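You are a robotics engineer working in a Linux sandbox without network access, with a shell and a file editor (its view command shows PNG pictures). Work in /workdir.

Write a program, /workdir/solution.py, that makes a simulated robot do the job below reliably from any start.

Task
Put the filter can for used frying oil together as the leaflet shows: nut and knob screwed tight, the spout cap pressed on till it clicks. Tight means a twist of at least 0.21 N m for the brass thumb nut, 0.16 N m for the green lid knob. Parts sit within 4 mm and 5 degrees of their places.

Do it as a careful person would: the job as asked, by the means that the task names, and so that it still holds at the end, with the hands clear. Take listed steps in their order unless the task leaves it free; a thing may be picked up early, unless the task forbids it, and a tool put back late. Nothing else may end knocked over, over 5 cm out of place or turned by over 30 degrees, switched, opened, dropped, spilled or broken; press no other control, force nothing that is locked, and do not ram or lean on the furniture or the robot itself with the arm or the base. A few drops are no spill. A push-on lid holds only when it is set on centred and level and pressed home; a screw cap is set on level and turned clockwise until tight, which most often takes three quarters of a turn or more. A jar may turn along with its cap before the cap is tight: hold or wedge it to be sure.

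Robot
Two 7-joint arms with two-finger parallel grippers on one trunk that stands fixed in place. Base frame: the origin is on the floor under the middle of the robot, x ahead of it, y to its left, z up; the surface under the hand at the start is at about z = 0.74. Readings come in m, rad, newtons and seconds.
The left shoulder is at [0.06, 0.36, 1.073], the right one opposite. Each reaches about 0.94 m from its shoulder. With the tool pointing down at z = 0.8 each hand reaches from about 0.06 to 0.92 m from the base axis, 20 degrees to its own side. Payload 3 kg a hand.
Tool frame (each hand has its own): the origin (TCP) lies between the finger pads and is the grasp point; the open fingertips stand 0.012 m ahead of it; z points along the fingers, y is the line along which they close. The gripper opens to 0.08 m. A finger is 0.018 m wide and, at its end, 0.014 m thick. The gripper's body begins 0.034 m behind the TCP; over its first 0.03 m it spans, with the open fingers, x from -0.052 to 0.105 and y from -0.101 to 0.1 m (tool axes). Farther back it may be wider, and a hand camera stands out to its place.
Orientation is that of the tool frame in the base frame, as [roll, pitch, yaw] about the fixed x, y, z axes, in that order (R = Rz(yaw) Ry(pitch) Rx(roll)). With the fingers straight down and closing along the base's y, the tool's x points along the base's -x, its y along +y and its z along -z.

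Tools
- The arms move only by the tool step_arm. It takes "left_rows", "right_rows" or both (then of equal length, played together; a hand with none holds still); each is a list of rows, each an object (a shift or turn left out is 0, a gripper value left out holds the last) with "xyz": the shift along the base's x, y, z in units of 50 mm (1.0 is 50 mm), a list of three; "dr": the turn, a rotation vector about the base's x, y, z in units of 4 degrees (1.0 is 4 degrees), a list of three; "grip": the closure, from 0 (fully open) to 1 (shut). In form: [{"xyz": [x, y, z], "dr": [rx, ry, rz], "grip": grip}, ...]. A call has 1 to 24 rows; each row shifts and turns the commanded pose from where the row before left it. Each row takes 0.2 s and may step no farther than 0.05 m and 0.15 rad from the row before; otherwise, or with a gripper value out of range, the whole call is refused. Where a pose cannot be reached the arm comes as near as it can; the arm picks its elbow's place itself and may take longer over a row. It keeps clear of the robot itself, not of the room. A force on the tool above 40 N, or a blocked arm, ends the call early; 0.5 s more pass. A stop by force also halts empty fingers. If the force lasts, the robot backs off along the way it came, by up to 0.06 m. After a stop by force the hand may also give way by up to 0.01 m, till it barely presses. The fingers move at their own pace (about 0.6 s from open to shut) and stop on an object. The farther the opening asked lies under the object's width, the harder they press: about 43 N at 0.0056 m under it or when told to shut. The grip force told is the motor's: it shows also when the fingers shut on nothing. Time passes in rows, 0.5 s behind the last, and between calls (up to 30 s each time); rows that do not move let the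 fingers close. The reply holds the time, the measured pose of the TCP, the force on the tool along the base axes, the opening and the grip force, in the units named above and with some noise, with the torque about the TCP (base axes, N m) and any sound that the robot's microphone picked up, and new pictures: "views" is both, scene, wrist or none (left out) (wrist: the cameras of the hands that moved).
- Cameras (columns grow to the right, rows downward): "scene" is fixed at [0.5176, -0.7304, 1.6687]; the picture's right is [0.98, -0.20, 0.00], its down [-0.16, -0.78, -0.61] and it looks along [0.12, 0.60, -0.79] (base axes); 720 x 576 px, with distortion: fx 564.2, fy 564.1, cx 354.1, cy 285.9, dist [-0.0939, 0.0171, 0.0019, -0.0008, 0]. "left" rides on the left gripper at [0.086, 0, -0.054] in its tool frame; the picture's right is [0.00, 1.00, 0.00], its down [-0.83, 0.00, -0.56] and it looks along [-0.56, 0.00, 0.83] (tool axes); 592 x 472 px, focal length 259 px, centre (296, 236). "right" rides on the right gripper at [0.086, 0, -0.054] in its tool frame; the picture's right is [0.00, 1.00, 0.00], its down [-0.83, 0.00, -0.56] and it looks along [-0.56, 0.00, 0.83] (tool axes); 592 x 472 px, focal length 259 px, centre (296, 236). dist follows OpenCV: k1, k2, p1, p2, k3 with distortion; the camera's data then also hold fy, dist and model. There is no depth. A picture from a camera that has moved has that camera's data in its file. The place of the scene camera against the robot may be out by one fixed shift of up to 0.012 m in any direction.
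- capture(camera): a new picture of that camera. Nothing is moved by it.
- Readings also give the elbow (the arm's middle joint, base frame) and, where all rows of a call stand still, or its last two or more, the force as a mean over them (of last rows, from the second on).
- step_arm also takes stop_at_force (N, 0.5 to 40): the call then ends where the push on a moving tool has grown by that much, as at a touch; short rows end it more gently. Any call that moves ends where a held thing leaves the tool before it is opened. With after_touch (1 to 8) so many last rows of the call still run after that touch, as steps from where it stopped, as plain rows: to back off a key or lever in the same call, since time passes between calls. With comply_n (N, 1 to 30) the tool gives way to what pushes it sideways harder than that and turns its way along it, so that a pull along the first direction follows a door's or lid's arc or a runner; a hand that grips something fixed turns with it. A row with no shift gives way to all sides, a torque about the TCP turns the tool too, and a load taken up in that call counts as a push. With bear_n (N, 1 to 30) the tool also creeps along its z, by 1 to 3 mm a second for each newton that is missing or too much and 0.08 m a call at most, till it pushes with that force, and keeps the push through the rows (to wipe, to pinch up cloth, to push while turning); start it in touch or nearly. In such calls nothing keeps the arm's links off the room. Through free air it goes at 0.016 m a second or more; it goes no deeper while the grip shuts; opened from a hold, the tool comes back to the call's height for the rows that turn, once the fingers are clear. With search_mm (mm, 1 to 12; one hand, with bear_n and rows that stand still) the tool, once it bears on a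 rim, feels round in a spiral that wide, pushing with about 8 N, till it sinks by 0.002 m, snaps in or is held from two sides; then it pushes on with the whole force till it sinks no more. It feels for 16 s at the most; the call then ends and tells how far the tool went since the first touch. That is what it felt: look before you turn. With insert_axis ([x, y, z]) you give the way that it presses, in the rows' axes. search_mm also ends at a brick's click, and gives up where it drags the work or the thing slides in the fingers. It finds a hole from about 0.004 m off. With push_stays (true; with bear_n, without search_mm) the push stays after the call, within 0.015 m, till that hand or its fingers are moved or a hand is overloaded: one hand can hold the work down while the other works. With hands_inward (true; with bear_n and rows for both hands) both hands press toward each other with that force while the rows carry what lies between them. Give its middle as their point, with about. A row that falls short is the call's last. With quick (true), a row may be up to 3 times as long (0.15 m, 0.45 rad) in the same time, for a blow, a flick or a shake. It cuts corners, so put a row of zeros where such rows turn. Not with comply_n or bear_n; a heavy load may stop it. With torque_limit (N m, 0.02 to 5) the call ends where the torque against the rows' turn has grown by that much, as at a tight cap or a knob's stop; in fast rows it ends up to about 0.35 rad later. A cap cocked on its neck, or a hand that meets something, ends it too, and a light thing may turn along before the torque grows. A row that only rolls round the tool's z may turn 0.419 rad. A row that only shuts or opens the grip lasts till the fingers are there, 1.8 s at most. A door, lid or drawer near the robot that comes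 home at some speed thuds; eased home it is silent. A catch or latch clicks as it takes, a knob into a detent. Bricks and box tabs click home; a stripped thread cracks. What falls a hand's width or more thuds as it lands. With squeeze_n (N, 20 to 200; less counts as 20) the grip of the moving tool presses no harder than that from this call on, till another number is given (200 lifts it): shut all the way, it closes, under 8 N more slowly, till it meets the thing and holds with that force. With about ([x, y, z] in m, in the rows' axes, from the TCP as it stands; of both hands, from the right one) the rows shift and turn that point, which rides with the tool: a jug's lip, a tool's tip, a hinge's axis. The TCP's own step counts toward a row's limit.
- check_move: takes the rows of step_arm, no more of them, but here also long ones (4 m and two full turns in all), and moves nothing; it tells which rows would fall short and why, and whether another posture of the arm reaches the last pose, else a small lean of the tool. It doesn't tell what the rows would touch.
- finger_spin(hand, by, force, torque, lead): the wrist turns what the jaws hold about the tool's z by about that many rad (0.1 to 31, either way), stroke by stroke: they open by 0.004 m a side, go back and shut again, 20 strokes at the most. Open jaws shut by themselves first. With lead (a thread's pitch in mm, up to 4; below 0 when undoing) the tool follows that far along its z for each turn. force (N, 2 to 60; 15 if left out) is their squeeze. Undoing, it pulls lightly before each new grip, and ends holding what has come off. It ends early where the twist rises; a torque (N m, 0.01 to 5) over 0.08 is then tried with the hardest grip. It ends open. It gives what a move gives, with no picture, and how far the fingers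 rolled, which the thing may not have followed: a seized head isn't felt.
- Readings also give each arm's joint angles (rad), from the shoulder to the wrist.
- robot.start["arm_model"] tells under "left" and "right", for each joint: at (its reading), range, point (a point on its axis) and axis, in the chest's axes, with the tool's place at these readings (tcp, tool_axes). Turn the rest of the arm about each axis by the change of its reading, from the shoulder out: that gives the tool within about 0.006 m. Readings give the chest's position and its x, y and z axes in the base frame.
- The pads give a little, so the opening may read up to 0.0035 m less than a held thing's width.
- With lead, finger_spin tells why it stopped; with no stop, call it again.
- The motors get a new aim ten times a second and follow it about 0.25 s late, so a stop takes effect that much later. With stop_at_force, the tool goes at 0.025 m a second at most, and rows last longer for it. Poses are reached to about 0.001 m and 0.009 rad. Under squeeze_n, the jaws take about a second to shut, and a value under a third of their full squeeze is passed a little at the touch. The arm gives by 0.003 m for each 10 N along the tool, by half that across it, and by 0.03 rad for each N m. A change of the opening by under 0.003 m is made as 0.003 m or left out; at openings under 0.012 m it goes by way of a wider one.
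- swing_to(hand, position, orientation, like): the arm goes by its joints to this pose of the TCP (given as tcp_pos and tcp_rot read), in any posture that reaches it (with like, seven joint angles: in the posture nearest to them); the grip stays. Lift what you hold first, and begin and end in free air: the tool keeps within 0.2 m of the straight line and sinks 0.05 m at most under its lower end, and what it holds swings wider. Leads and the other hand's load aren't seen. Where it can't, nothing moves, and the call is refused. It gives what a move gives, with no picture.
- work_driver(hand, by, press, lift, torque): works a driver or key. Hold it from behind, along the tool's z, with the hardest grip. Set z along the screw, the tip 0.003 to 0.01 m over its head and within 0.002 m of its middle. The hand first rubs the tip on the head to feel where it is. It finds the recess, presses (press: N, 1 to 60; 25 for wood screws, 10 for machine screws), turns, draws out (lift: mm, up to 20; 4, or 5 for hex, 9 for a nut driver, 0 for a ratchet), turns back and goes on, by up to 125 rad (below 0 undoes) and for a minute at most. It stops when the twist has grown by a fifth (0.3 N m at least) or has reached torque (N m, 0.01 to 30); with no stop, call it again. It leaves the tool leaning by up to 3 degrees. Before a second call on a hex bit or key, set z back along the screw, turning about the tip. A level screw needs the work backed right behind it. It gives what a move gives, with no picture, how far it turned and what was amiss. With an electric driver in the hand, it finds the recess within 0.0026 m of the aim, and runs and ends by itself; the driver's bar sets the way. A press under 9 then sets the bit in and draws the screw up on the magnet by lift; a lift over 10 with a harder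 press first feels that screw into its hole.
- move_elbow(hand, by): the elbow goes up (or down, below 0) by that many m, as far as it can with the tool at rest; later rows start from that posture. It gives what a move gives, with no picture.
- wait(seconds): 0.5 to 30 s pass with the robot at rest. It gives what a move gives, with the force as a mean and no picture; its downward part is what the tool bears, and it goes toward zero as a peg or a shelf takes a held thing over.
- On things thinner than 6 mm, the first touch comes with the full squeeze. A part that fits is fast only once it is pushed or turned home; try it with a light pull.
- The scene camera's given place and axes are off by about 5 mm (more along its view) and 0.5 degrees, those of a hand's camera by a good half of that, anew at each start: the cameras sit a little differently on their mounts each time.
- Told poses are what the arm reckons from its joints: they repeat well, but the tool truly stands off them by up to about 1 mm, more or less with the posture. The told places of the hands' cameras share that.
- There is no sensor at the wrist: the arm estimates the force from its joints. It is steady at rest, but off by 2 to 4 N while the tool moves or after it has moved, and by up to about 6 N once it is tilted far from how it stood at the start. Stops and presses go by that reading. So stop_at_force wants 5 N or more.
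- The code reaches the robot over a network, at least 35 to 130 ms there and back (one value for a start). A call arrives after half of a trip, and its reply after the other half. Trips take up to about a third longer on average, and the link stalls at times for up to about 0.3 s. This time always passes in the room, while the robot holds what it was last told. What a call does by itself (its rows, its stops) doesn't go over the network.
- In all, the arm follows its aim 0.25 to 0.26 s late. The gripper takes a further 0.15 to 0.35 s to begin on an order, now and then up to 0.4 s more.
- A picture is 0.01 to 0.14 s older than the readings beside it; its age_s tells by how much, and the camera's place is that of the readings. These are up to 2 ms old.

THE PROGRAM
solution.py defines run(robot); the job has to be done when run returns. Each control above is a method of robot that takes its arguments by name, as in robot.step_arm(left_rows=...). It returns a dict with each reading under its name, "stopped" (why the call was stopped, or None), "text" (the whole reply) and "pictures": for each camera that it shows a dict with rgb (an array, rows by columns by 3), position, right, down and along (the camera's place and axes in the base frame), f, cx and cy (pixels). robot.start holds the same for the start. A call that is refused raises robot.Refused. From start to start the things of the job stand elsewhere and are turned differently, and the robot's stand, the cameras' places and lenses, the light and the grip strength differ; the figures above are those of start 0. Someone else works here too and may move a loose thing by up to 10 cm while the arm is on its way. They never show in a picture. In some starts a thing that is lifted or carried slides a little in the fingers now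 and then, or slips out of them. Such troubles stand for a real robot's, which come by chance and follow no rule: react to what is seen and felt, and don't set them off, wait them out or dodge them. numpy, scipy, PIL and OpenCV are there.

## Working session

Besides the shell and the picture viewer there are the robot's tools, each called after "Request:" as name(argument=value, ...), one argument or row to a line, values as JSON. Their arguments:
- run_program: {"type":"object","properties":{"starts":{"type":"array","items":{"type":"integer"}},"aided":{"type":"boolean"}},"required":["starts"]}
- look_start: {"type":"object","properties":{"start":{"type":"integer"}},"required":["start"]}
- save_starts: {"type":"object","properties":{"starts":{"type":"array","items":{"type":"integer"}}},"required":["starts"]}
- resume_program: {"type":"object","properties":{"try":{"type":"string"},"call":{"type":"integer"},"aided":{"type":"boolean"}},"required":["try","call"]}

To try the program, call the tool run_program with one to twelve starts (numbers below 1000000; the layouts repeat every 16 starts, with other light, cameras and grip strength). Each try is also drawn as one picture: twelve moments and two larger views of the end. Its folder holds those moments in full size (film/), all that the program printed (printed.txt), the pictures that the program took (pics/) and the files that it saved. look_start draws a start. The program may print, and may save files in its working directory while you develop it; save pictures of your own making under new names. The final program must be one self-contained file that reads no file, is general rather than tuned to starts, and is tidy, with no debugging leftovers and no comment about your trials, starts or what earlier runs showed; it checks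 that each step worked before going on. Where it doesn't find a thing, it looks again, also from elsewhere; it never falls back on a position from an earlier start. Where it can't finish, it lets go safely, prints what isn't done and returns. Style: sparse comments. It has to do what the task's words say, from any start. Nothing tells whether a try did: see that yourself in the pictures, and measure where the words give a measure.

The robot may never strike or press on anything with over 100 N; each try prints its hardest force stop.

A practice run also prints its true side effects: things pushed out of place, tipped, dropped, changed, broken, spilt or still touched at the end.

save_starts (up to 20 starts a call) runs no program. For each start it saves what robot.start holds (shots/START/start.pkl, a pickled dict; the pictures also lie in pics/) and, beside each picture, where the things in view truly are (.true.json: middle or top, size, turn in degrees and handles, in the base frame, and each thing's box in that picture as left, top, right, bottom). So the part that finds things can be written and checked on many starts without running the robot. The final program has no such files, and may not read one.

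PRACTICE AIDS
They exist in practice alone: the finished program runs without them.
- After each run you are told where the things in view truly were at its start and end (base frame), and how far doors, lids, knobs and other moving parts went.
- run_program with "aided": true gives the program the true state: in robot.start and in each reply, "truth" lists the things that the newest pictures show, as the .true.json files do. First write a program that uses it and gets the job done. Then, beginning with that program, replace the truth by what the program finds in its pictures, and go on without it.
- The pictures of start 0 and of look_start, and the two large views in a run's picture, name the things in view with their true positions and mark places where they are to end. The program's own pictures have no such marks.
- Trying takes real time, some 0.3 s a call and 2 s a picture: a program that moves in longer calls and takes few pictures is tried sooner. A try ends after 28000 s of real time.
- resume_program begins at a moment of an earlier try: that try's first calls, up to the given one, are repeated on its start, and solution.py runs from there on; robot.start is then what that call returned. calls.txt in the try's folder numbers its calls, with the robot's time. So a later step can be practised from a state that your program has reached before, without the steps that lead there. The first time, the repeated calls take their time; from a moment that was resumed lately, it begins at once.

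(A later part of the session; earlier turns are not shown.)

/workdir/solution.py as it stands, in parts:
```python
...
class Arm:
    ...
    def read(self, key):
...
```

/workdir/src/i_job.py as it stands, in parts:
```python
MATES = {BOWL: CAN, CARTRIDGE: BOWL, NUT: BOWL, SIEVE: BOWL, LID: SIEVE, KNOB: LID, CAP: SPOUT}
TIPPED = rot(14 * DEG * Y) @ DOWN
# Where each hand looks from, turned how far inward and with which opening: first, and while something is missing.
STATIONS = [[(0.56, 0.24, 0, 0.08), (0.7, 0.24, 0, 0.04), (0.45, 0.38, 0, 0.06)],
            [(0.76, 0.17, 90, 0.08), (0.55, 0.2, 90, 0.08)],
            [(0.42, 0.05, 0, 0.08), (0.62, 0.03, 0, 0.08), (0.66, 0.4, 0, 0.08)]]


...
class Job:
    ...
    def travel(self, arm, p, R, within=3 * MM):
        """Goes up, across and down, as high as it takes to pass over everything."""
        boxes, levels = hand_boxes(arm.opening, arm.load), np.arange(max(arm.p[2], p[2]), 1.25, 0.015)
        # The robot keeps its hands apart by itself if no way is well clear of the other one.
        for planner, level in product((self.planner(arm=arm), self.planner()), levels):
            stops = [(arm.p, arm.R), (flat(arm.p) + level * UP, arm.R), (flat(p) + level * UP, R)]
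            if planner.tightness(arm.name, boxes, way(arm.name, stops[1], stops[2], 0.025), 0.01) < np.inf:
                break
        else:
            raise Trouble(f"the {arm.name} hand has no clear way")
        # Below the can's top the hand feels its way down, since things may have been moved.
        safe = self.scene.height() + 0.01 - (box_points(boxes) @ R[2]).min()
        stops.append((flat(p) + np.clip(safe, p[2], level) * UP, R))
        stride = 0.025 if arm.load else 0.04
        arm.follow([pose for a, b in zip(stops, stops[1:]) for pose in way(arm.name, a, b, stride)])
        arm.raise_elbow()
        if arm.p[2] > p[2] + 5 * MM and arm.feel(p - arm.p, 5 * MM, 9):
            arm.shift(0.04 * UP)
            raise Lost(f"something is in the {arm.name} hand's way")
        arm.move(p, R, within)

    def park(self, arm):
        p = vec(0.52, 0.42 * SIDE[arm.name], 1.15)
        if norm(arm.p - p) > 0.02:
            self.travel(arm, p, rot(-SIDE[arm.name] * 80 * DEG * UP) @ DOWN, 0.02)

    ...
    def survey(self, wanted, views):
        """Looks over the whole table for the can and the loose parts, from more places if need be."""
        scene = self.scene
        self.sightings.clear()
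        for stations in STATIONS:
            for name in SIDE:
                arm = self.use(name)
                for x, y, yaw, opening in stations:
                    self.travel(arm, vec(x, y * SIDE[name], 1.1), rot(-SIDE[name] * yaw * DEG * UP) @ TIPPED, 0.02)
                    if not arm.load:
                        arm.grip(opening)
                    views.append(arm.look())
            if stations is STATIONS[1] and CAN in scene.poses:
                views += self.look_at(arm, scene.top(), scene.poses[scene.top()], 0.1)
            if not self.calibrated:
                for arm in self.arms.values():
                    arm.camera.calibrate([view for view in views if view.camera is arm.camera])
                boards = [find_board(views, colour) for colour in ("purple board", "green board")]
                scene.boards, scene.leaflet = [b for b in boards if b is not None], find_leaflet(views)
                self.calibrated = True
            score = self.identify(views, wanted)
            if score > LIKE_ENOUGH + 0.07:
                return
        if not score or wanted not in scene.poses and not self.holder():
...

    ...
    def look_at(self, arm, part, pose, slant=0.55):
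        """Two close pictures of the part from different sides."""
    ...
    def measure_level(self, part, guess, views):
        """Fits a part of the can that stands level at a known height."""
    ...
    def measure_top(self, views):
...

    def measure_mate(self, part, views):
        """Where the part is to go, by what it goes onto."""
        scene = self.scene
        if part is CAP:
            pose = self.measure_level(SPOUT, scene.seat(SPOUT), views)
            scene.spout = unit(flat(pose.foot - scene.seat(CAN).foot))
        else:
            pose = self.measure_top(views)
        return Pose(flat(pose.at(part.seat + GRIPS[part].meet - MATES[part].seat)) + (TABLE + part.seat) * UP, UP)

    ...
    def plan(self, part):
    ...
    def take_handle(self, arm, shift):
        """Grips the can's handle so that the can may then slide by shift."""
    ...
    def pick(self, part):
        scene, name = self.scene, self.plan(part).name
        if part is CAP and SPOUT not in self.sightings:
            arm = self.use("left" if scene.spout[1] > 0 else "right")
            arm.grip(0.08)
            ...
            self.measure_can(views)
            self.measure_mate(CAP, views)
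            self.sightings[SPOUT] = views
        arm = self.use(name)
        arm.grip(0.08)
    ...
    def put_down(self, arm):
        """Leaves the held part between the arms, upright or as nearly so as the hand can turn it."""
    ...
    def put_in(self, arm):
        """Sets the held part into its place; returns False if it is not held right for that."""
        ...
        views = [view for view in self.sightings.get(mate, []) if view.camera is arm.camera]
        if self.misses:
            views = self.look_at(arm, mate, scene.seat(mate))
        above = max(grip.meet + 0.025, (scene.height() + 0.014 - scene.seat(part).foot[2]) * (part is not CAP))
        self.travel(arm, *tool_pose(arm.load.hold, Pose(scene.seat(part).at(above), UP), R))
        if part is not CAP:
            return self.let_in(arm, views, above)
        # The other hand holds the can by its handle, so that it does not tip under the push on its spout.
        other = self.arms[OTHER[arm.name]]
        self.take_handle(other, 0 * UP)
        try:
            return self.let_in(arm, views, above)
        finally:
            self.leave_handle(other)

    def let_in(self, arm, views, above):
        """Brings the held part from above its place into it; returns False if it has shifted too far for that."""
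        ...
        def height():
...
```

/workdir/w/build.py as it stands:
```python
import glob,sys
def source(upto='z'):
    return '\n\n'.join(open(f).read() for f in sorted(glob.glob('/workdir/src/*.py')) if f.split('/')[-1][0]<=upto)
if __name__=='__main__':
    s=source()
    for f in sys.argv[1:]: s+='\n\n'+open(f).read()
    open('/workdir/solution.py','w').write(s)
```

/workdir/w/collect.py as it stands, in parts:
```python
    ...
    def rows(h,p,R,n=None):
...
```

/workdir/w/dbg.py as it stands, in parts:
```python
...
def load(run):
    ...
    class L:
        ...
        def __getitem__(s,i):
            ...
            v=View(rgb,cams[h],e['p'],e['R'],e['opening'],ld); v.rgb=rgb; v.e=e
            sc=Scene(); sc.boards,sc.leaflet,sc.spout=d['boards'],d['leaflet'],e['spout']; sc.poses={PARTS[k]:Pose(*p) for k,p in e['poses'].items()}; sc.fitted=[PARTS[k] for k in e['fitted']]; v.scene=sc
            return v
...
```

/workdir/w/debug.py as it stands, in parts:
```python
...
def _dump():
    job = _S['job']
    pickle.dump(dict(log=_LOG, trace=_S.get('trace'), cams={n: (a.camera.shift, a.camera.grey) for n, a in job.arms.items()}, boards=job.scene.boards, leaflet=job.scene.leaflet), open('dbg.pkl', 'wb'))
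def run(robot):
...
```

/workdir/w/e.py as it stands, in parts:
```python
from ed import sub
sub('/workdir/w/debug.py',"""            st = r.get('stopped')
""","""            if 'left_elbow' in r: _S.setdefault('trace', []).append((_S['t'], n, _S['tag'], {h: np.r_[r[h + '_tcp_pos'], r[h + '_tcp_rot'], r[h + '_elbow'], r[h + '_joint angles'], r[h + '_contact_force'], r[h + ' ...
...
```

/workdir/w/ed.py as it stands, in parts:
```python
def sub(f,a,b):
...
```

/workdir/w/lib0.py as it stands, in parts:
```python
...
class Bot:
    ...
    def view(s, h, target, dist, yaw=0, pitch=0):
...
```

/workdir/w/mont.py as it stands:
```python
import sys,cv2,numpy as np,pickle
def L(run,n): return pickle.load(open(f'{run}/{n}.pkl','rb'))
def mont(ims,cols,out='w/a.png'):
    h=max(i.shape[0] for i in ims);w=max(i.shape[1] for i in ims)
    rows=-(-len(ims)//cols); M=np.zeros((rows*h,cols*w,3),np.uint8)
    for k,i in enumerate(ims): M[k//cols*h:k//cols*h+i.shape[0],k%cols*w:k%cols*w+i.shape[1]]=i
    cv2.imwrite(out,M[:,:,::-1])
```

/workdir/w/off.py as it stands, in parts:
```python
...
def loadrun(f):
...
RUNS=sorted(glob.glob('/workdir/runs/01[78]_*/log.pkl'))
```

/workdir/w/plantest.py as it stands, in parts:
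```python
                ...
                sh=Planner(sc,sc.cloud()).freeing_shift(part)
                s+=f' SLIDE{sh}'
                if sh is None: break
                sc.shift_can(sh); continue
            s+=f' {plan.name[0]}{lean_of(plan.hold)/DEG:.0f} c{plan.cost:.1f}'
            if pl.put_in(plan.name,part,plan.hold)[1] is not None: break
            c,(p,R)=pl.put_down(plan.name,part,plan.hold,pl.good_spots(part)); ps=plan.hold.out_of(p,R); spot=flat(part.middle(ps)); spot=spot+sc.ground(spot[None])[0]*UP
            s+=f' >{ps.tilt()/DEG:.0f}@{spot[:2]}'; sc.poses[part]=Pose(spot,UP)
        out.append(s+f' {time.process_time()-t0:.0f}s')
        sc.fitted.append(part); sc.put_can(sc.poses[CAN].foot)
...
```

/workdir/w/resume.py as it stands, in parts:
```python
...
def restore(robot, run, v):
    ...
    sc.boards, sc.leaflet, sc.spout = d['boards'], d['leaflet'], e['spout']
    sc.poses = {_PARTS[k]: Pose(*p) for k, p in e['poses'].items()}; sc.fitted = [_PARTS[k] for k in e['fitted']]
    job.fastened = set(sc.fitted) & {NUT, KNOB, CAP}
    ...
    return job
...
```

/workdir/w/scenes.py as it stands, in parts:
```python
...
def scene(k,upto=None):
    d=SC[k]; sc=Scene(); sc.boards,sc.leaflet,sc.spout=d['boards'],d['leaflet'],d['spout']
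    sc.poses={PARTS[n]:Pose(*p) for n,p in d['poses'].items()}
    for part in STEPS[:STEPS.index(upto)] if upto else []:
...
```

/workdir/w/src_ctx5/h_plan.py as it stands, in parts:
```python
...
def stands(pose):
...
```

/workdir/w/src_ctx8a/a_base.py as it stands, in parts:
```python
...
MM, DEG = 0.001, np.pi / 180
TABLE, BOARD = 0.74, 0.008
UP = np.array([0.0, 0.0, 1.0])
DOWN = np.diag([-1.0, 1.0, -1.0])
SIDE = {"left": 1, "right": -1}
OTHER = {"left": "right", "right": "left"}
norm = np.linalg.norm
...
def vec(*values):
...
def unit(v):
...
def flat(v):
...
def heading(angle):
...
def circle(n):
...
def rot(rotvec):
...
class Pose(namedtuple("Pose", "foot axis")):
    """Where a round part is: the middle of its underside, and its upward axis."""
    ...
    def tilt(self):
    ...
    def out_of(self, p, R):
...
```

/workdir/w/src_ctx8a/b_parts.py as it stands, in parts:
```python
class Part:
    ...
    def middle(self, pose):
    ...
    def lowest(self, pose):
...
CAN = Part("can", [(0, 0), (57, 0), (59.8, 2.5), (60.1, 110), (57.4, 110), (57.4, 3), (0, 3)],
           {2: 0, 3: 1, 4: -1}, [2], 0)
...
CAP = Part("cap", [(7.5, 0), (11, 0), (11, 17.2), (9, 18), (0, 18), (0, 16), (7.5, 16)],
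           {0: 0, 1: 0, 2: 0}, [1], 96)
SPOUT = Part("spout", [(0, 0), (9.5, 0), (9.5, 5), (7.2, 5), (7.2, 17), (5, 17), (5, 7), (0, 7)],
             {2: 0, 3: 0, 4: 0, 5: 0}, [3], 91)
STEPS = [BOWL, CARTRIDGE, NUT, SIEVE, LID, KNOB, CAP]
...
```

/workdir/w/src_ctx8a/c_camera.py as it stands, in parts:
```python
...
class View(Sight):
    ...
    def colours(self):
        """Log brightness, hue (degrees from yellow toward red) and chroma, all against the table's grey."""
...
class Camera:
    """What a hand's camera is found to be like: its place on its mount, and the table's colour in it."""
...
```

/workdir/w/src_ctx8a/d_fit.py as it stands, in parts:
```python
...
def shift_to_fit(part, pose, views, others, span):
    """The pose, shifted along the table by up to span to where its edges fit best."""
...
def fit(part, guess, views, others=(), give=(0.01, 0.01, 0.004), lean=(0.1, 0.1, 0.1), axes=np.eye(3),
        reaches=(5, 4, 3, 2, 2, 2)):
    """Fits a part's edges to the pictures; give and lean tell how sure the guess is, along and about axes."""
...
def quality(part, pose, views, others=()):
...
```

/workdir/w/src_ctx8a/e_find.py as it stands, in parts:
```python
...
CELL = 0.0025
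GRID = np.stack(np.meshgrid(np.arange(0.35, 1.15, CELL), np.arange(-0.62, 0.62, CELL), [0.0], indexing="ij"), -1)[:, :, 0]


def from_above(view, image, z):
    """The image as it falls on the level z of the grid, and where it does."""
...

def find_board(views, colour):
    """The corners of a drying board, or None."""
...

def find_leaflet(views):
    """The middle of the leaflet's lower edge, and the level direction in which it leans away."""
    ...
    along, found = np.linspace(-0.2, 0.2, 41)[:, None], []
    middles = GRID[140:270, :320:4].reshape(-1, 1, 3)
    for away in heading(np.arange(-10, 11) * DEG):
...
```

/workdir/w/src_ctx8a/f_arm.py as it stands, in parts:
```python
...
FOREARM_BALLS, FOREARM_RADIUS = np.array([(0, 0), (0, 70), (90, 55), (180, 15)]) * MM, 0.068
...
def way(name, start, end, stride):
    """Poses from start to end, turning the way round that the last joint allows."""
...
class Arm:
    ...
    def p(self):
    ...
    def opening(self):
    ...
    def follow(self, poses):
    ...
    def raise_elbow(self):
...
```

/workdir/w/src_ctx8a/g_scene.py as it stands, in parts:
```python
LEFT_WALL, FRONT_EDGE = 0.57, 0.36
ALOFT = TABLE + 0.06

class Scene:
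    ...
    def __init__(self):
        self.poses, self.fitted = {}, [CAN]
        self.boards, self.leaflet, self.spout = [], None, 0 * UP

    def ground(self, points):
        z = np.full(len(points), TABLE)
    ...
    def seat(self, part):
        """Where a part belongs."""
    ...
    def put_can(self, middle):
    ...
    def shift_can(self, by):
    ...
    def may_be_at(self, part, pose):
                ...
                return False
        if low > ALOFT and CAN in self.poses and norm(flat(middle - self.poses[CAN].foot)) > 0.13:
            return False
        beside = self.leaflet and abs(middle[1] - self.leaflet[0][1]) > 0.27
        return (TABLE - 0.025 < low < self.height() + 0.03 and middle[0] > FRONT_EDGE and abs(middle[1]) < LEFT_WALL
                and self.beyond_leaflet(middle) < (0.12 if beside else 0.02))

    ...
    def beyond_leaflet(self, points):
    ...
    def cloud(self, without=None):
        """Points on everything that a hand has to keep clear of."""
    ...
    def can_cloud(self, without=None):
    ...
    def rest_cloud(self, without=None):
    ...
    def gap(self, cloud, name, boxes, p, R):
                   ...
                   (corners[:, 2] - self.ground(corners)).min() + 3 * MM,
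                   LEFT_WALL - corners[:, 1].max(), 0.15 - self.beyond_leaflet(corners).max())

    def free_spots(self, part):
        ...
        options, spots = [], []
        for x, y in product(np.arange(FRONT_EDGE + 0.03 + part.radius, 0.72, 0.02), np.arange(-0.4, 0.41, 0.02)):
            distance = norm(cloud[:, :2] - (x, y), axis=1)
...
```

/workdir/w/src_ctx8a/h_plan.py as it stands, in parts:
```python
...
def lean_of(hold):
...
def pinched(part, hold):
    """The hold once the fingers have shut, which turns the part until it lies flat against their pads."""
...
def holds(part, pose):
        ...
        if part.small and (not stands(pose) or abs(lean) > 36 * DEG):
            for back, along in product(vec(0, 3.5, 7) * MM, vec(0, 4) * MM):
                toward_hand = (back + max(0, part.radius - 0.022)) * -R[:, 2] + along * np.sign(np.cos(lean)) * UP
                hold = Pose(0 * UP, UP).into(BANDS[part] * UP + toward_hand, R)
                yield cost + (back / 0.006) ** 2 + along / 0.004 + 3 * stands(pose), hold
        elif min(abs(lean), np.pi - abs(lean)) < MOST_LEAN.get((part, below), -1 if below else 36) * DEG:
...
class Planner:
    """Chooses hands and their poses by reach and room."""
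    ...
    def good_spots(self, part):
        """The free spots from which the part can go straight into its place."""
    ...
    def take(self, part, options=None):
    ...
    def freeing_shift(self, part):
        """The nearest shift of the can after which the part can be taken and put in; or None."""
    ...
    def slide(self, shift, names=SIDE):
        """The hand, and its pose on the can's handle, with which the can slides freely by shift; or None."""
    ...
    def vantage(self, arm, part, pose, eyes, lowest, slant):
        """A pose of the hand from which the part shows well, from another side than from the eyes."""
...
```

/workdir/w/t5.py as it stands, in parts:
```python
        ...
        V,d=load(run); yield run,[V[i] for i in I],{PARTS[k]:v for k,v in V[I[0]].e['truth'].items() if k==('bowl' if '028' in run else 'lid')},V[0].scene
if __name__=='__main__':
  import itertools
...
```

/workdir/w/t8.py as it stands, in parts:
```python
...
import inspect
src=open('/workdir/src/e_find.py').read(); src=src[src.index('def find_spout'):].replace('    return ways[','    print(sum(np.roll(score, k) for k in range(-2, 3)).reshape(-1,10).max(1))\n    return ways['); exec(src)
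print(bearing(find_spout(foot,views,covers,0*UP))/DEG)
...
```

```bash
cd /workdir && cat w/ed.py && cat > w/e1.py <<'E'
from ed import sub
sub('e_find.py','''GRID = np.stack(np.meshgrid(np.arange(0.35, 1.15, CELL), np.arange(-0.62, 0.62, CELL), [0.0], indexing="ij"), -1)[:, :, 0]
''','''XS, YS = np.arange(0.2, 1.1, CELL), np.arange(-0.8, 0.82, CELL)
GRID = np.stack(np.meshgrid(XS, YS, [0.0], indexing="ij"), -1)[:, :, 0]
''')
sub('e_find.py','''def find_board(views, colour):''','''def find_table(views):
    """The x of the table's near edge, the y of its right edge and the y of the wall on its left."""
    maps = [from_above(view, view.colours[..., ::2], TABLE) for view in views]
    known = sum(known for _, known in maps)
    top = sum(m * known[..., None] for m, known in maps) / np.where(known > 0, known, np.nan)[..., None]

    def edge(rows, places, outer, inner):
        step = np.median(np.nan_to_num(np.abs(rows[4:] - rows[:-4]).sum(2)), 1)
        step *= (places[2:-2] - outer) * (places[2:-2] - inner) < 0
        return places[2 + step.argmax()] if step.max() > 0.25 else outer

    sideways = top[(XS > 0.35) & (XS < 0.85)].swapaxes(0, 1)
    return edge(top[:, abs(YS) < 0.5], XS, 0.2, 0.4), edge(sideways, YS, -0.8, -0.5), edge(sideways, YS, 0.82, 0.5)


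def find_board(views, colour):''')
sub('e_find.py','middles = GRID[140:270, :320:4].reshape(-1, 1, 3)','middles = GRID[(XS > 0.7) & (XS < 1.03)][:, abs(YS + 0.22) < 0.4][:, ::4].reshape(-1, 1, 3)')
sub('g_scene.py','''LEFT_WALL, FRONT_EDGE = 0.57, 0.36
''','')
sub('g_scene.py','''        self.boards, self.leaflet, self.spout = [], None, 0 * UP
''','''        self.boards, self.leaflet, self.spout = [], None, 0 * UP
        self.front, self.right, self.wall = 0.35, -0.55, 0.55
''')
sub('g_scene.py','''        if low > ALOFT and CAN in self.poses and norm(flat(middle - self.poses[CAN].foot)) > 0.13:
            return False
        beside = self.leaflet and abs(middle[1] - self.leaflet[0][1]) > 0.27
        return (TABLE - 0.025 < low < self.height() + 0.03 and middle[0] > FRONT_EDGE and abs(middle[1]) < LEFT_WALL
''','''        if low > TABLE + 0.025 and CAN in self.poses and not any(
                norm(flat(middle - place.foot)) < other.radius + 0.07 for other, place in self.others(part)):
            return False
        if low > ALOFT and CAN in self.poses and norm(flat(middle - self.poses[CAN].foot)) > 0.13:
            return False
        beside = self.leaflet and abs(middle[1] - self.leaflet[0][1]) > 0.27
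        return (TABLE - 0.025 < low < self.height() + 0.03 and middle[0] > self.front and self.right < middle[1] < self.wall
''')
sub('g_scene.py','LEFT_WALL - corners[:, 1].max()','self.wall - 0.015 - max(corners[:, 1].max(), balls[:, 1].max() + FOREARM_RADIUS)')
sub('g_scene.py','np.arange(FRONT_EDGE + 0.03 + part.radius, 0.72, 0.02)','np.arange(0.39 + part.radius, 0.72, 0.02)')
sub('h_plan.py','product(vec(0, 3.5, 7) * MM, vec(0, 4) * MM)','product(vec(0, 3.5, 7) * MM, vec(0, 4, 8) * MM)')
sub('h_plan.py','yield cost + (back / 0.006) ** 2 + along / 0.004 + 3 * stands(pose), hold','yield cost + (back / 0.006) ** 2 + (along / 0.004) ** 2 + 3 * stands(pose), hold')
sub('i_job.py','''TIPPED = rot(14 * DEG * Y) @ DOWN
# Where each hand looks from, turned how far inward and with which opening: first, and while something is missing.
STATIONS = [[(0.56, 0.24, 0, 0.08), (0.7, 0.24, 0, 0.04), (0.45, 0.38, 0, 0.06)],
            [(0.76, 0.17, 90, 0.08), (0.55, 0.2, 90, 0.08)],
            [(0.42, 0.05, 0, 0.08), (0.62, 0.03, 0, 0.08), (0.66, 0.4, 0, 0.08)]]
''','''# Where each hand looks from, first and while something is missing: x, y, turn inward, tip back and opening.
STATIONS = [[(0.56, 0.22, 0, 14, 0.08), (0.7, 0.24, 0, 14, 0.04), (0.53, 0.36, 0, 30, 0.06)],
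            [(0.76, 0.17, 90, 14, 0.08), (0.55, 0.2, 90, 14, 0.08)],
            [(0.42, 0.05, 0, 14, 0.08), (0.62, 0.03, 0, 14, 0.08), (0.66, 0.38, 0, 14, 0.08)]]
''')
sub('i_job.py','''                for x, y, yaw, opening in stations:
                    self.travel(arm, vec(x, y * SIDE[name], 1.1), rot(-SIDE[name] * yaw * DEG * UP) @ TIPPED, 0.02)
''','''                for x, y, yaw, tip, opening in stations:
                    R = rot(-SIDE[name] * yaw * DEG * UP) @ rot(tip * DEG * Y) @ DOWN
                    self.travel(arm, vec(x, y * SIDE[name], 1.1), R, 0.02)
''')
sub('i_job.py','''                self.calibrated = True
''','''                scene.front, scene.right, scene.wall = find_table(views)
                self.calibrated = True
''')
sub('i_job.py','p = vec(0.52, 0.42 * SIDE[arm.name], 1.15)','p = vec(0.62, 0.4 * SIDE[arm.name], 1.15)')
sub('i_job.py','''        arm.follow([pose for a, b in zip(stops, stops[1:]) for pose in way(arm.name, a, b, stride)])
        arm.raise_elbow()
''','''        poses = [pose for a, b in zip(stops, stops[1:]) for pose in way(arm.name, a, b, stride)]
        # Near the wall the elbow is raised on the way, before it can swing out.
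        piece = 6 if self.scene.wall - p[1] < 0.3 else len(poses)
        for k in range(0, len(poses) - 1, piece):
            arm.follow(poses[k:k + piece + 1])
            arm.raise_elbow()
''')
sub('i_job.py','''        scene = self.scene
        pose = shift_to_fit(part, guess, views, scene.others(part), 0.01)
        pose = fit(part, pose, views, scene.others(part), give=(0.005, 0.005, 0.7 * MM), lean=(0.005,) * 3)
''','''        others, rise = self.scene.others(part), (0.1 if part is SPOUT else 0.7) * MM
        pose = shift_to_fit(part, guess, views, others, 0.01)
        pose = fit(part, pose, views, others, give=(0.005, 0.005, rise), lean=(0.005,) * 3)
''')
sub('i_job.py','''    def measure_mate(self, part, views):
        """Where the part is to go, by what it goes onto."""
        scene = self.scene
        if part is CAP:
            pose = self.measure_level(SPOUT, scene.seat(SPOUT), views)
            scene.spout = unit(flat(pose.foot - scene.seat(CAN).foot))
        else:
            pose = self.measure_top(views)
        return''','''    def measure_spout(self, views):
        scene = self.scene
        axis, others = scene.seat(CAN).foot, scene.others(SPOUT)
        guesses = [shift_to_fit(SPOUT, scene.seat(SPOUT).out_of(axis - turn @ axis, turn), views, others, 0.008)
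                   for turn in rot(vec(0, -6, 6, -12, 12)[:, None] * DEG * UP)]
        pose = self.measure_level(SPOUT, max(guesses, key=lambda guess: quality(SPOUT, guess, views, others)), views)
        scene.spout = unit(flat(pose.foot - axis))
        return pose

    def measure_mate(self, part, views):
        """Where the part is to go, by what it goes onto."""
        pose = self.measure_spout(views) if part is CAP else self.measure_top(views)
        return''')
sub('i_job.py','''        if part is CAP and SPOUT not in self.sightings:
''','''        if part is CAP:
''')
sub('i_job.py','''            self.measure_mate(CAP, views)
            self.sightings[SPOUT] = views
''','''            self.measure_spout(views)
''')
sub('i_job.py','''        if self.misses:
            views = self.look_at(arm, mate, scene.seat(mate))
''','''        if self.misses:
            views = self.look_at(arm, mate, scene.seat(mate))
            self.measure_mate(part, views)
''')
sub('i_job.py','''        # The other hand holds the can by its handle, so that it does not tip under the push on its spout.
        other = self.arms[OTHER[arm.name]]
        self.take_handle(other, 0 * UP)
        try:
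            return self.let_in(arm, views, above)
''','''        # The other hand holds the can by its handle, so that it does not tip under the push on its spout.
        # That may shift the can a little, so earlier pictures no longer count.
        other = self.arms[OTHER[arm.name]]
        self.take_handle(other, 0 * UP)
        try:
            return self.let_in(arm, [], above)
''')
E
cd w && python e1.py && cat > a3.py <<'E'
from dbg import *
for f in sorted(glob.glob('/workdir/runs/03[128]_start*/dbg.pkl')):
    run=f.split('/')[-2]
    try: V,d=load(run)
    except Exception as e: print(run,e); continue
    vs=[V[i] for i in range(6)]; t0=time.time()
    lf=find_leaflet(vs)
    print(run,np.array(find_table(vs))*100,lf[0]-d['leaflet'][0],round(time.time()-t0,1),flush=True)
E
python a3.py
```

```text
def sub(f,a,b):
    f='/workdir/src/'+f if not f.startswith('/') else f
    s=open(f).read(); assert s.count(a)==1,(f,a,s.count(a)); open(f,'w').write(s.replace(a,b))
031_start16 [ 33. -74.  59.] [ 0.   -0.01  0.  ] 2.6
031_start17 [ 23.25 -65.    69.  ] [0. 0. 0.] 2.4
031_start18 [ 23. -74.  59.] [ 0.   -0.01  0.  ] 2.4
031_start19 [ 28. -69.  64.] [0. 0. 0.] 2.5
031_start21 [ 23.25 -69.25  64.  ] [0. 0. 0.] 2.4
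031_start23 [ 33.   -64.25  70.  ] [ 0.   -0.01  0.  ] 2.5
031_start24 [ 28.   -64.25  68.75] [0. 0. 0.] 2.4
031_start25 [ 23.   -69.25  64.  ] [0. 0. 0.] 2.1
031_start26 [ 23.25 -64.    68.75] [0. 0. 0.] 2.4
031_start28 [ 23.25 -55.    79.  ] [0. 0. 0.] 2.2
031_start29 [ 28.   -59.25  74.  ] [0. 0. 0.] 1.9
031_start31 [ 23.25 -54.25  79.  ] [0. 0. 0.] 1.7
032_start24 [ 28.   -64.25  68.75] [0. 0. 0.] 1.9
032_start25 [ 23.   -69.25  64.  ] [ 0.   -0.01  0.  ] 1.7
032_start28 [ 23. -55.  79.] [0. 0. 0.] 1.9
032_start32 [ 33. -74.  59.] [0. 0. 0.] 1.8
038_start33 [ 23.5 -64.   69. ] [ 0.   -0.01  0.  ] 1.8
038_start34 [ 23.   -74.75  59.  ] [ 0.   -0.02  0.  ] 1.7
038_start35 [ 28. -69.  65.] [0. 0. 0.] 1.8
038_start36 [ 23.25 -69.25  64.  ] [0. 0. 0.] 1.9
038_start37 [ 23. -69.  64.] [0. 0. 0.] 2.3
038_start38 [ 28.25 -59.25  74.  ] [0. 0. 0.] 2.3
038_start39 [ 33.25 -64.    69.  ] [ 0.   -0.01  0.  ] 2.5
038_start42 [ 23.25 -64.25  69.  ] [0. 0. 0.] 2.3
038_start43 [ 22.75 -75.    59.  ] [0. 0. 0.] 2.3
038_start45 [ 28.25 -59.25  74.  ] [ 0.   -0.01  0.  ] 2.3
038_start46 [ 28.   -69.25  64.  ] [0. 0. 0.] 2.4
038_start47 [ 23.25 -54.25  79.  ] [0. 0. 0.] 2.3
```

```bash
cd /workdir/w; python - <<'E'
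from off import *
SC=pickle.load(open('/workdir/w/scenes.pkl','rb'))
for f in RUNS:
    V,T,cams,q=loadrun(f); k=int(f.split('/')[-2][9:])
    SC[k]['table']=find_table(V['survey']+V['park']); print(k,np.array(SC[k]['table'])*100)
pickle.dump(SC,open('/workdir/w/scenes.pkl','wb'))
E
sed -i "s/    sc.poses={PARTS\[n\]:Pose(\*p) for n,p in d\['poses'\].items()}/    sc.poses={PARTS[n]:Pose(*p) for n,p in d['poses'].items()}; sc.front,sc.right,sc.wall=d['table']/" scenes.py
cat > mc.py <<'E'
from scenes import *
class FA:
    def __init__(s,name): s.name=name; s.opening=.08; s.load=None; s.R=DOWN; s.camera=Camera(dict(f=259,cx=296,cy=236,rgb=np.zeros((472,592,3))))
def moved(k,part,seed):
    rng=np.random.default_rng(seed)
    for _ in range(200):
        sc=scene(k,part); d=heading(rng.uniform(0,2*np.pi))*rng.uniform(.06,.1); turn=rot(rng.uniform(-.25,.25)*UP)
        can=rng.random()<.35
        if can:
            sc.spout=turn@sc.spout; sc.shift_can(d); sc.put_can(sc.poses[CAN].foot)
            if cKDTree(flat(sc.rest_cloud())).query(flat(sc.can_cloud()))[0].min()<.004: continue
            if sc.ground(sc.poses[CAN].foot[None])[0]>TABLE: continue
        else:
            ps=sc.poses[part]; m=part.middle(ps)+d; axis=turn@ps.axis if ps.tilt()>.5 else UP
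            g=sc.ground(m+part.radius*circle(16))
            if np.ptp(g) and part.small: continue
            ps=Pose(m-axis*part.height/2,axis); ps=Pose(ps.foot+(g.max()-part.lowest(ps))*UP,axis); sc.poses[part]=ps
            c=sc.cloud(part); c=c[(c[:,2]>TABLE+.0065)&(c[:,2]<.86)]
            if norm(flat(c-m),axis=1).min()<part.radius+.006 or m[0]<sc.front+part.radius or sc.beyond_leaflet(m)>-part.radius and abs(m[1]-sc.leaflet[0][1])<.27: continue
            if any(norm(flat(o.foot-m))<q.radius for q,o in sc.others(part)): continue
        return sc,('can' if can else 'self')+str(np.round(d[:2]*100))
    return None,''
def solve(sc,part):
    s=''
    for n in range(5):
        pl=Planner(sc,sc.cloud(part)); plan=pl.take(part)
        if not plan:
            sh=Planner(sc,sc.cloud()).freeing_shift(part)
            s+=f' SLIDE{sh}'
            if sh is None: return s+' FAIL'
            sc.shift_can(sh); continue
        s+=f' {plan.name[0]}{lean_of(plan.hold)/DEG:.0f} c{plan.cost:.1f}'
        if Planner(sc,sc.cloud()).vantage(FA(plan.name),part,sc.poses[part],[],TABLE+.06,.55) is None: s+=' NOVIEW'
        hold=pinched(part,plan.hold)
        if pl.put_in(plan.name,part,hold)[1] is not None:
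            if part is CAP and Planner(sc,sc.cloud(part)).slide(0*UP,[OTHER[plan.name]]) is None: s+=' NOHANDLE FAIL'
            return s
        c,(p,R)=pl.put_down(plan.name,part,hold,pl.good_spots(part)); ps=hold.out_of(p,R); spot=flat(part.middle(ps)); spot=spot+sc.ground(spot[None])[0]*UP
        s+=f' >{ps.tilt()/DEG:.0f}@{spot[:2]}'; sc.poses[part]=Pose(spot,UP)
    return s+' FAIL'
if __name__=='__main__':
    for seed in range(int(sys.argv[1]),int(sys.argv[2]),2):
        k,part=seed//2%16,STEPS[seed%7]
        sc,what=moved(k,part,seed)
        if sc is None: continue
        t0=time.process_time(); m=part.middle(sc.poses[part]); c=sc.poses[CAN].foot.copy()
        print(seed,'L',k,part.name,what,m[:2],int(sc.poses[part].tilt()/DEG),'can',c[:2],'|',solve(sc,part),f'{time.process_time()-t0:.0f}s',flush=True)
E
export OMP_NUM_THREADS=1 OPENBLAS_NUM_THREADS=1
nohup python mc.py 0 900 > mc0.txt 2>&1 &
nohup python mc.py 1 900 > mc1.txt 2>&1 &
sleep 240; cat mc0.txt mc1.txt | wc -l; grep -h -E "FAIL|NOVIEW|Error" mc0.txt mc1.txt
```

```text
2 [ 20.   -75.    60.25]
0 [ 33. -75.  60.]
1 [ 20.   -64.25  69.  ]
10 [ 20. -64.  69.]
12 [ 20.   -54.25  79.  ]
13 [ 20.   -59.25  74.25]
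14 [ 20.   -69.25  64.  ]
15 [ 20.   -54.25  79.  ]
3 [ 20.   -69.25  64.  ]
5 [ 20. -69.  64.]
7 [ 33. -64.  69.]
8 [ 20.   -64.25  69.25]
28
KeyError: 4
KeyError: 4
```

```bash
cd /workdir/w; pkill -f mc.py; cat mc0.txt mc1.txt | cut -c1-200; python - <<'E'
from dbg import *
SC={}
for run in '031_start16 038_start33 038_start34 038_start35 038_start36 038_start37 038_start38 038_start39 032_start24 032_start25 038_start42 038_start43 032_start28 038_start45 038_start46 038_start47'.split():
    V,d=load(run); k=int(run[9:])%16
    i=next(i for i,e in enumerate(d['log']) if e['tag'].startswith('pick')); sc=V[i].scene
    SC[k]=dict(boards=sc.boards,leaflet=sc.leaflet,spout=sc.spout,poses={p.name:tuple(v) for p,v in sc.poses.items()},table=find_table([V[i] for i in range(6)]))
    print(k,len(sc.poses),np.array(SC[k]['table']),{p.name:int(v.tilt()/DEG) for p,v in sc.poses.items() if v.tilt()>.03})
pickle.dump(SC,open('/workdir/w/scenes.pkl','wb'))
E
export OMP_NUM_THREADS=1 OPENBLAS_NUM_THREADS=1
nohup python mc.py 0 900 > mc0.txt 2>&1 &
nohup python mc.py 1 900 > mc1.txt 2>&1 &
sleep 1
```

```text
0 L 0 bowl self[ 4. -9.] [0.94 0.08] 0 can [ 0.74 -0.07] |  l0 c18.9 9s
2 L 1 nut self[-8.  4.] [ 0.45 -0.26] 0 can [0.66 0.02] |  r25 c12.0 >0@[0.46 0.  ] l0 c2.2 5s
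4 L 2 lid can[ 8. -3.] [0.53 0.16] 0 can [ 0.74 -0.1 ] |  r-15 c1.3 1s
6 L 3 cap self[-7. -2.] [ 0.44 -0.16] 0 can [ 0.7  -0.03] |  l-25 c2.6 1s
Traceback (most recent call last):
  File "/workdir/w/mc.py", line 44, in <module>
    sc,what=moved(k,part,seed)
            ~~~~~^^^^^^^^^^^^^
  File "/workdir/w/mc.py", line 7, in moved
    sc=scene(k,part); d=heading(rng.uniform(0,2*np.pi))*rng.uniform(.06,.1); turn=rot(rng.uniform(-.25,.25)*UP)
  File "/workdir/w/scenes.py", line 18, in scene
    d=SC[k]; sc=Scene(); sc.boards,sc.leaflet,sc.spout=d['boards'],d['leaflet'],d['spout']
      ~~^^^
KeyError: 4
1 L 0 cartridge self[-10.  -1.] [ 0.44 -0.19] 0 can [ 0.74 -0.07] |  r25 c11.5 >0@[0.5 0. ] r0 c1.6 3s
3 L 1 sieve self[-1. -6.] [ 0.73 -0.31] 0 can [0.66 0.02] |  r0 c0.4 0s
5 L 2 knob self[-9.  4.] [ 0.41 -0.42] 76 can [ 0.67 -0.08] |  r-25 c14.3 >0@[0.45 0.06] r0 c1.5 2s
7 L 3 bowl self[-3.  9.] [0.81 0.34] 0 can [ 0.7  -0.03] |  l0 c0.0 0s
Traceback (most recent call last):
  File "/workdir/w/mc.py", line 44, in <module>
    sc,what=moved(k,part,seed)
            ~~~~~^^^^^^^^^^^^^
  File "/workdir/w/mc.py", line 7, in moved
    sc=scene(k,part); d=heading(rng.uniform(0,2*np.pi))*rng.uniform(.06,.1); turn=rot(rng.uniform(-.25,.25)*UP)
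  File "/workdir/w/scenes.py", line 18, in scene
    d=SC[k]; sc=Scene(); sc.boards,sc.leaflet,sc.spout=d['boards'],d['leaflet'],d['spout']
      ~~^^^
KeyError: 4
0 8 [ 0.33 -0.74  0.59] {'lid': 6}
1 8 [ 0.24 -0.64  0.69] {'lid': 4, 'cartridge': 10}
2 8 [ 0.23 -0.75  0.59] {'sieve': 5, 'lid': 1, 'knob': 72, 'cap': 96}
3 8 [ 0.28 -0.69  0.65] {'lid': 1, 'cartridge': 12}
4 8 [ 0.23 -0.69  0.64] {}
5 8 [ 0.23 -0.69  0.64] {}
6 8 [ 0.28 -0.59  0.74] {'lid': 5}
7 8 [ 0.33 -0.64  0.69] {'lid': 8, 'cartridge': 8}
8 8 [ 0.28 -0.64  0.69] {'lid': 7}
9 8 [ 0.23 -0.69  0.64] {'lid': 4}
10 8 [ 0.23 -0.64  0.69] {'lid': 3, 'bowl': 10, 'knob': 86}
11 8 [ 0.23 -0.75  0.59] {'lid': 4}
12 8 [ 0.23 -0.55  0.79] {'lid': 3, 'bowl': 12}
13 8 [ 0.28 -0.59  0.74] {'lid': 2, 'cap': 93}
14 8 [ 0.28 -0.69  0.64] {'lid': 2, 'cap': 6}
15 8 [ 0.23 -0.54  0.79] {'knob': 75}
```

```bash
cd /workdir && python - <<'E'
import sys; sys.path.insert(0,'w')
from ed import sub
sub('/workdir/w/debug.py',"leaflet=job.scene.leaflet)","leaflet=job.scene.leaflet, table=(job.scene.front, job.scene.right, job.scene.wall))")
sub('/workdir/w/resume.py',"    sc.poses = {_PARTS","    sc.front, sc.right, sc.wall = d.get('table', (.23, -.6, .6))\n    sc.poses = {_PARTS")
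sub('/workdir/w/dbg.py',"; v.scene=sc","; sc.front,sc.right,sc.wall=d.get('table',(.23,-.6,.6)); v.scene=sc")
s=open('/workdir/w/resume.py').read().replace('TIPPED','DOWN'); open('/workdir/w/resume.py','w').write(s)
E
python w/build.py w/debug.py && python -m pyflakes solution.py 2>/dev/null | head; sleep 200; cat w/mc0.txt w/mc1.txt | wc -l; grep -h -E "FAIL|NOVIEW|Error" w/mc?.txt
```

```text
114
74 L 5 lid self[ 9. -2.] [0.92 0.01] 0 can [ 0.65 -0.03] |  SLIDENone FAIL 3s
11 L 5 lid self[ 7. -1.] [0.9  0.02] 0 can [ 0.65 -0.03] |  SLIDENone FAIL 2s
65 L 0 nut can[8. 2.] [ 0.62 -0.39] 0 can [ 0.82 -0.05] |  SLIDENone FAIL 9s
```

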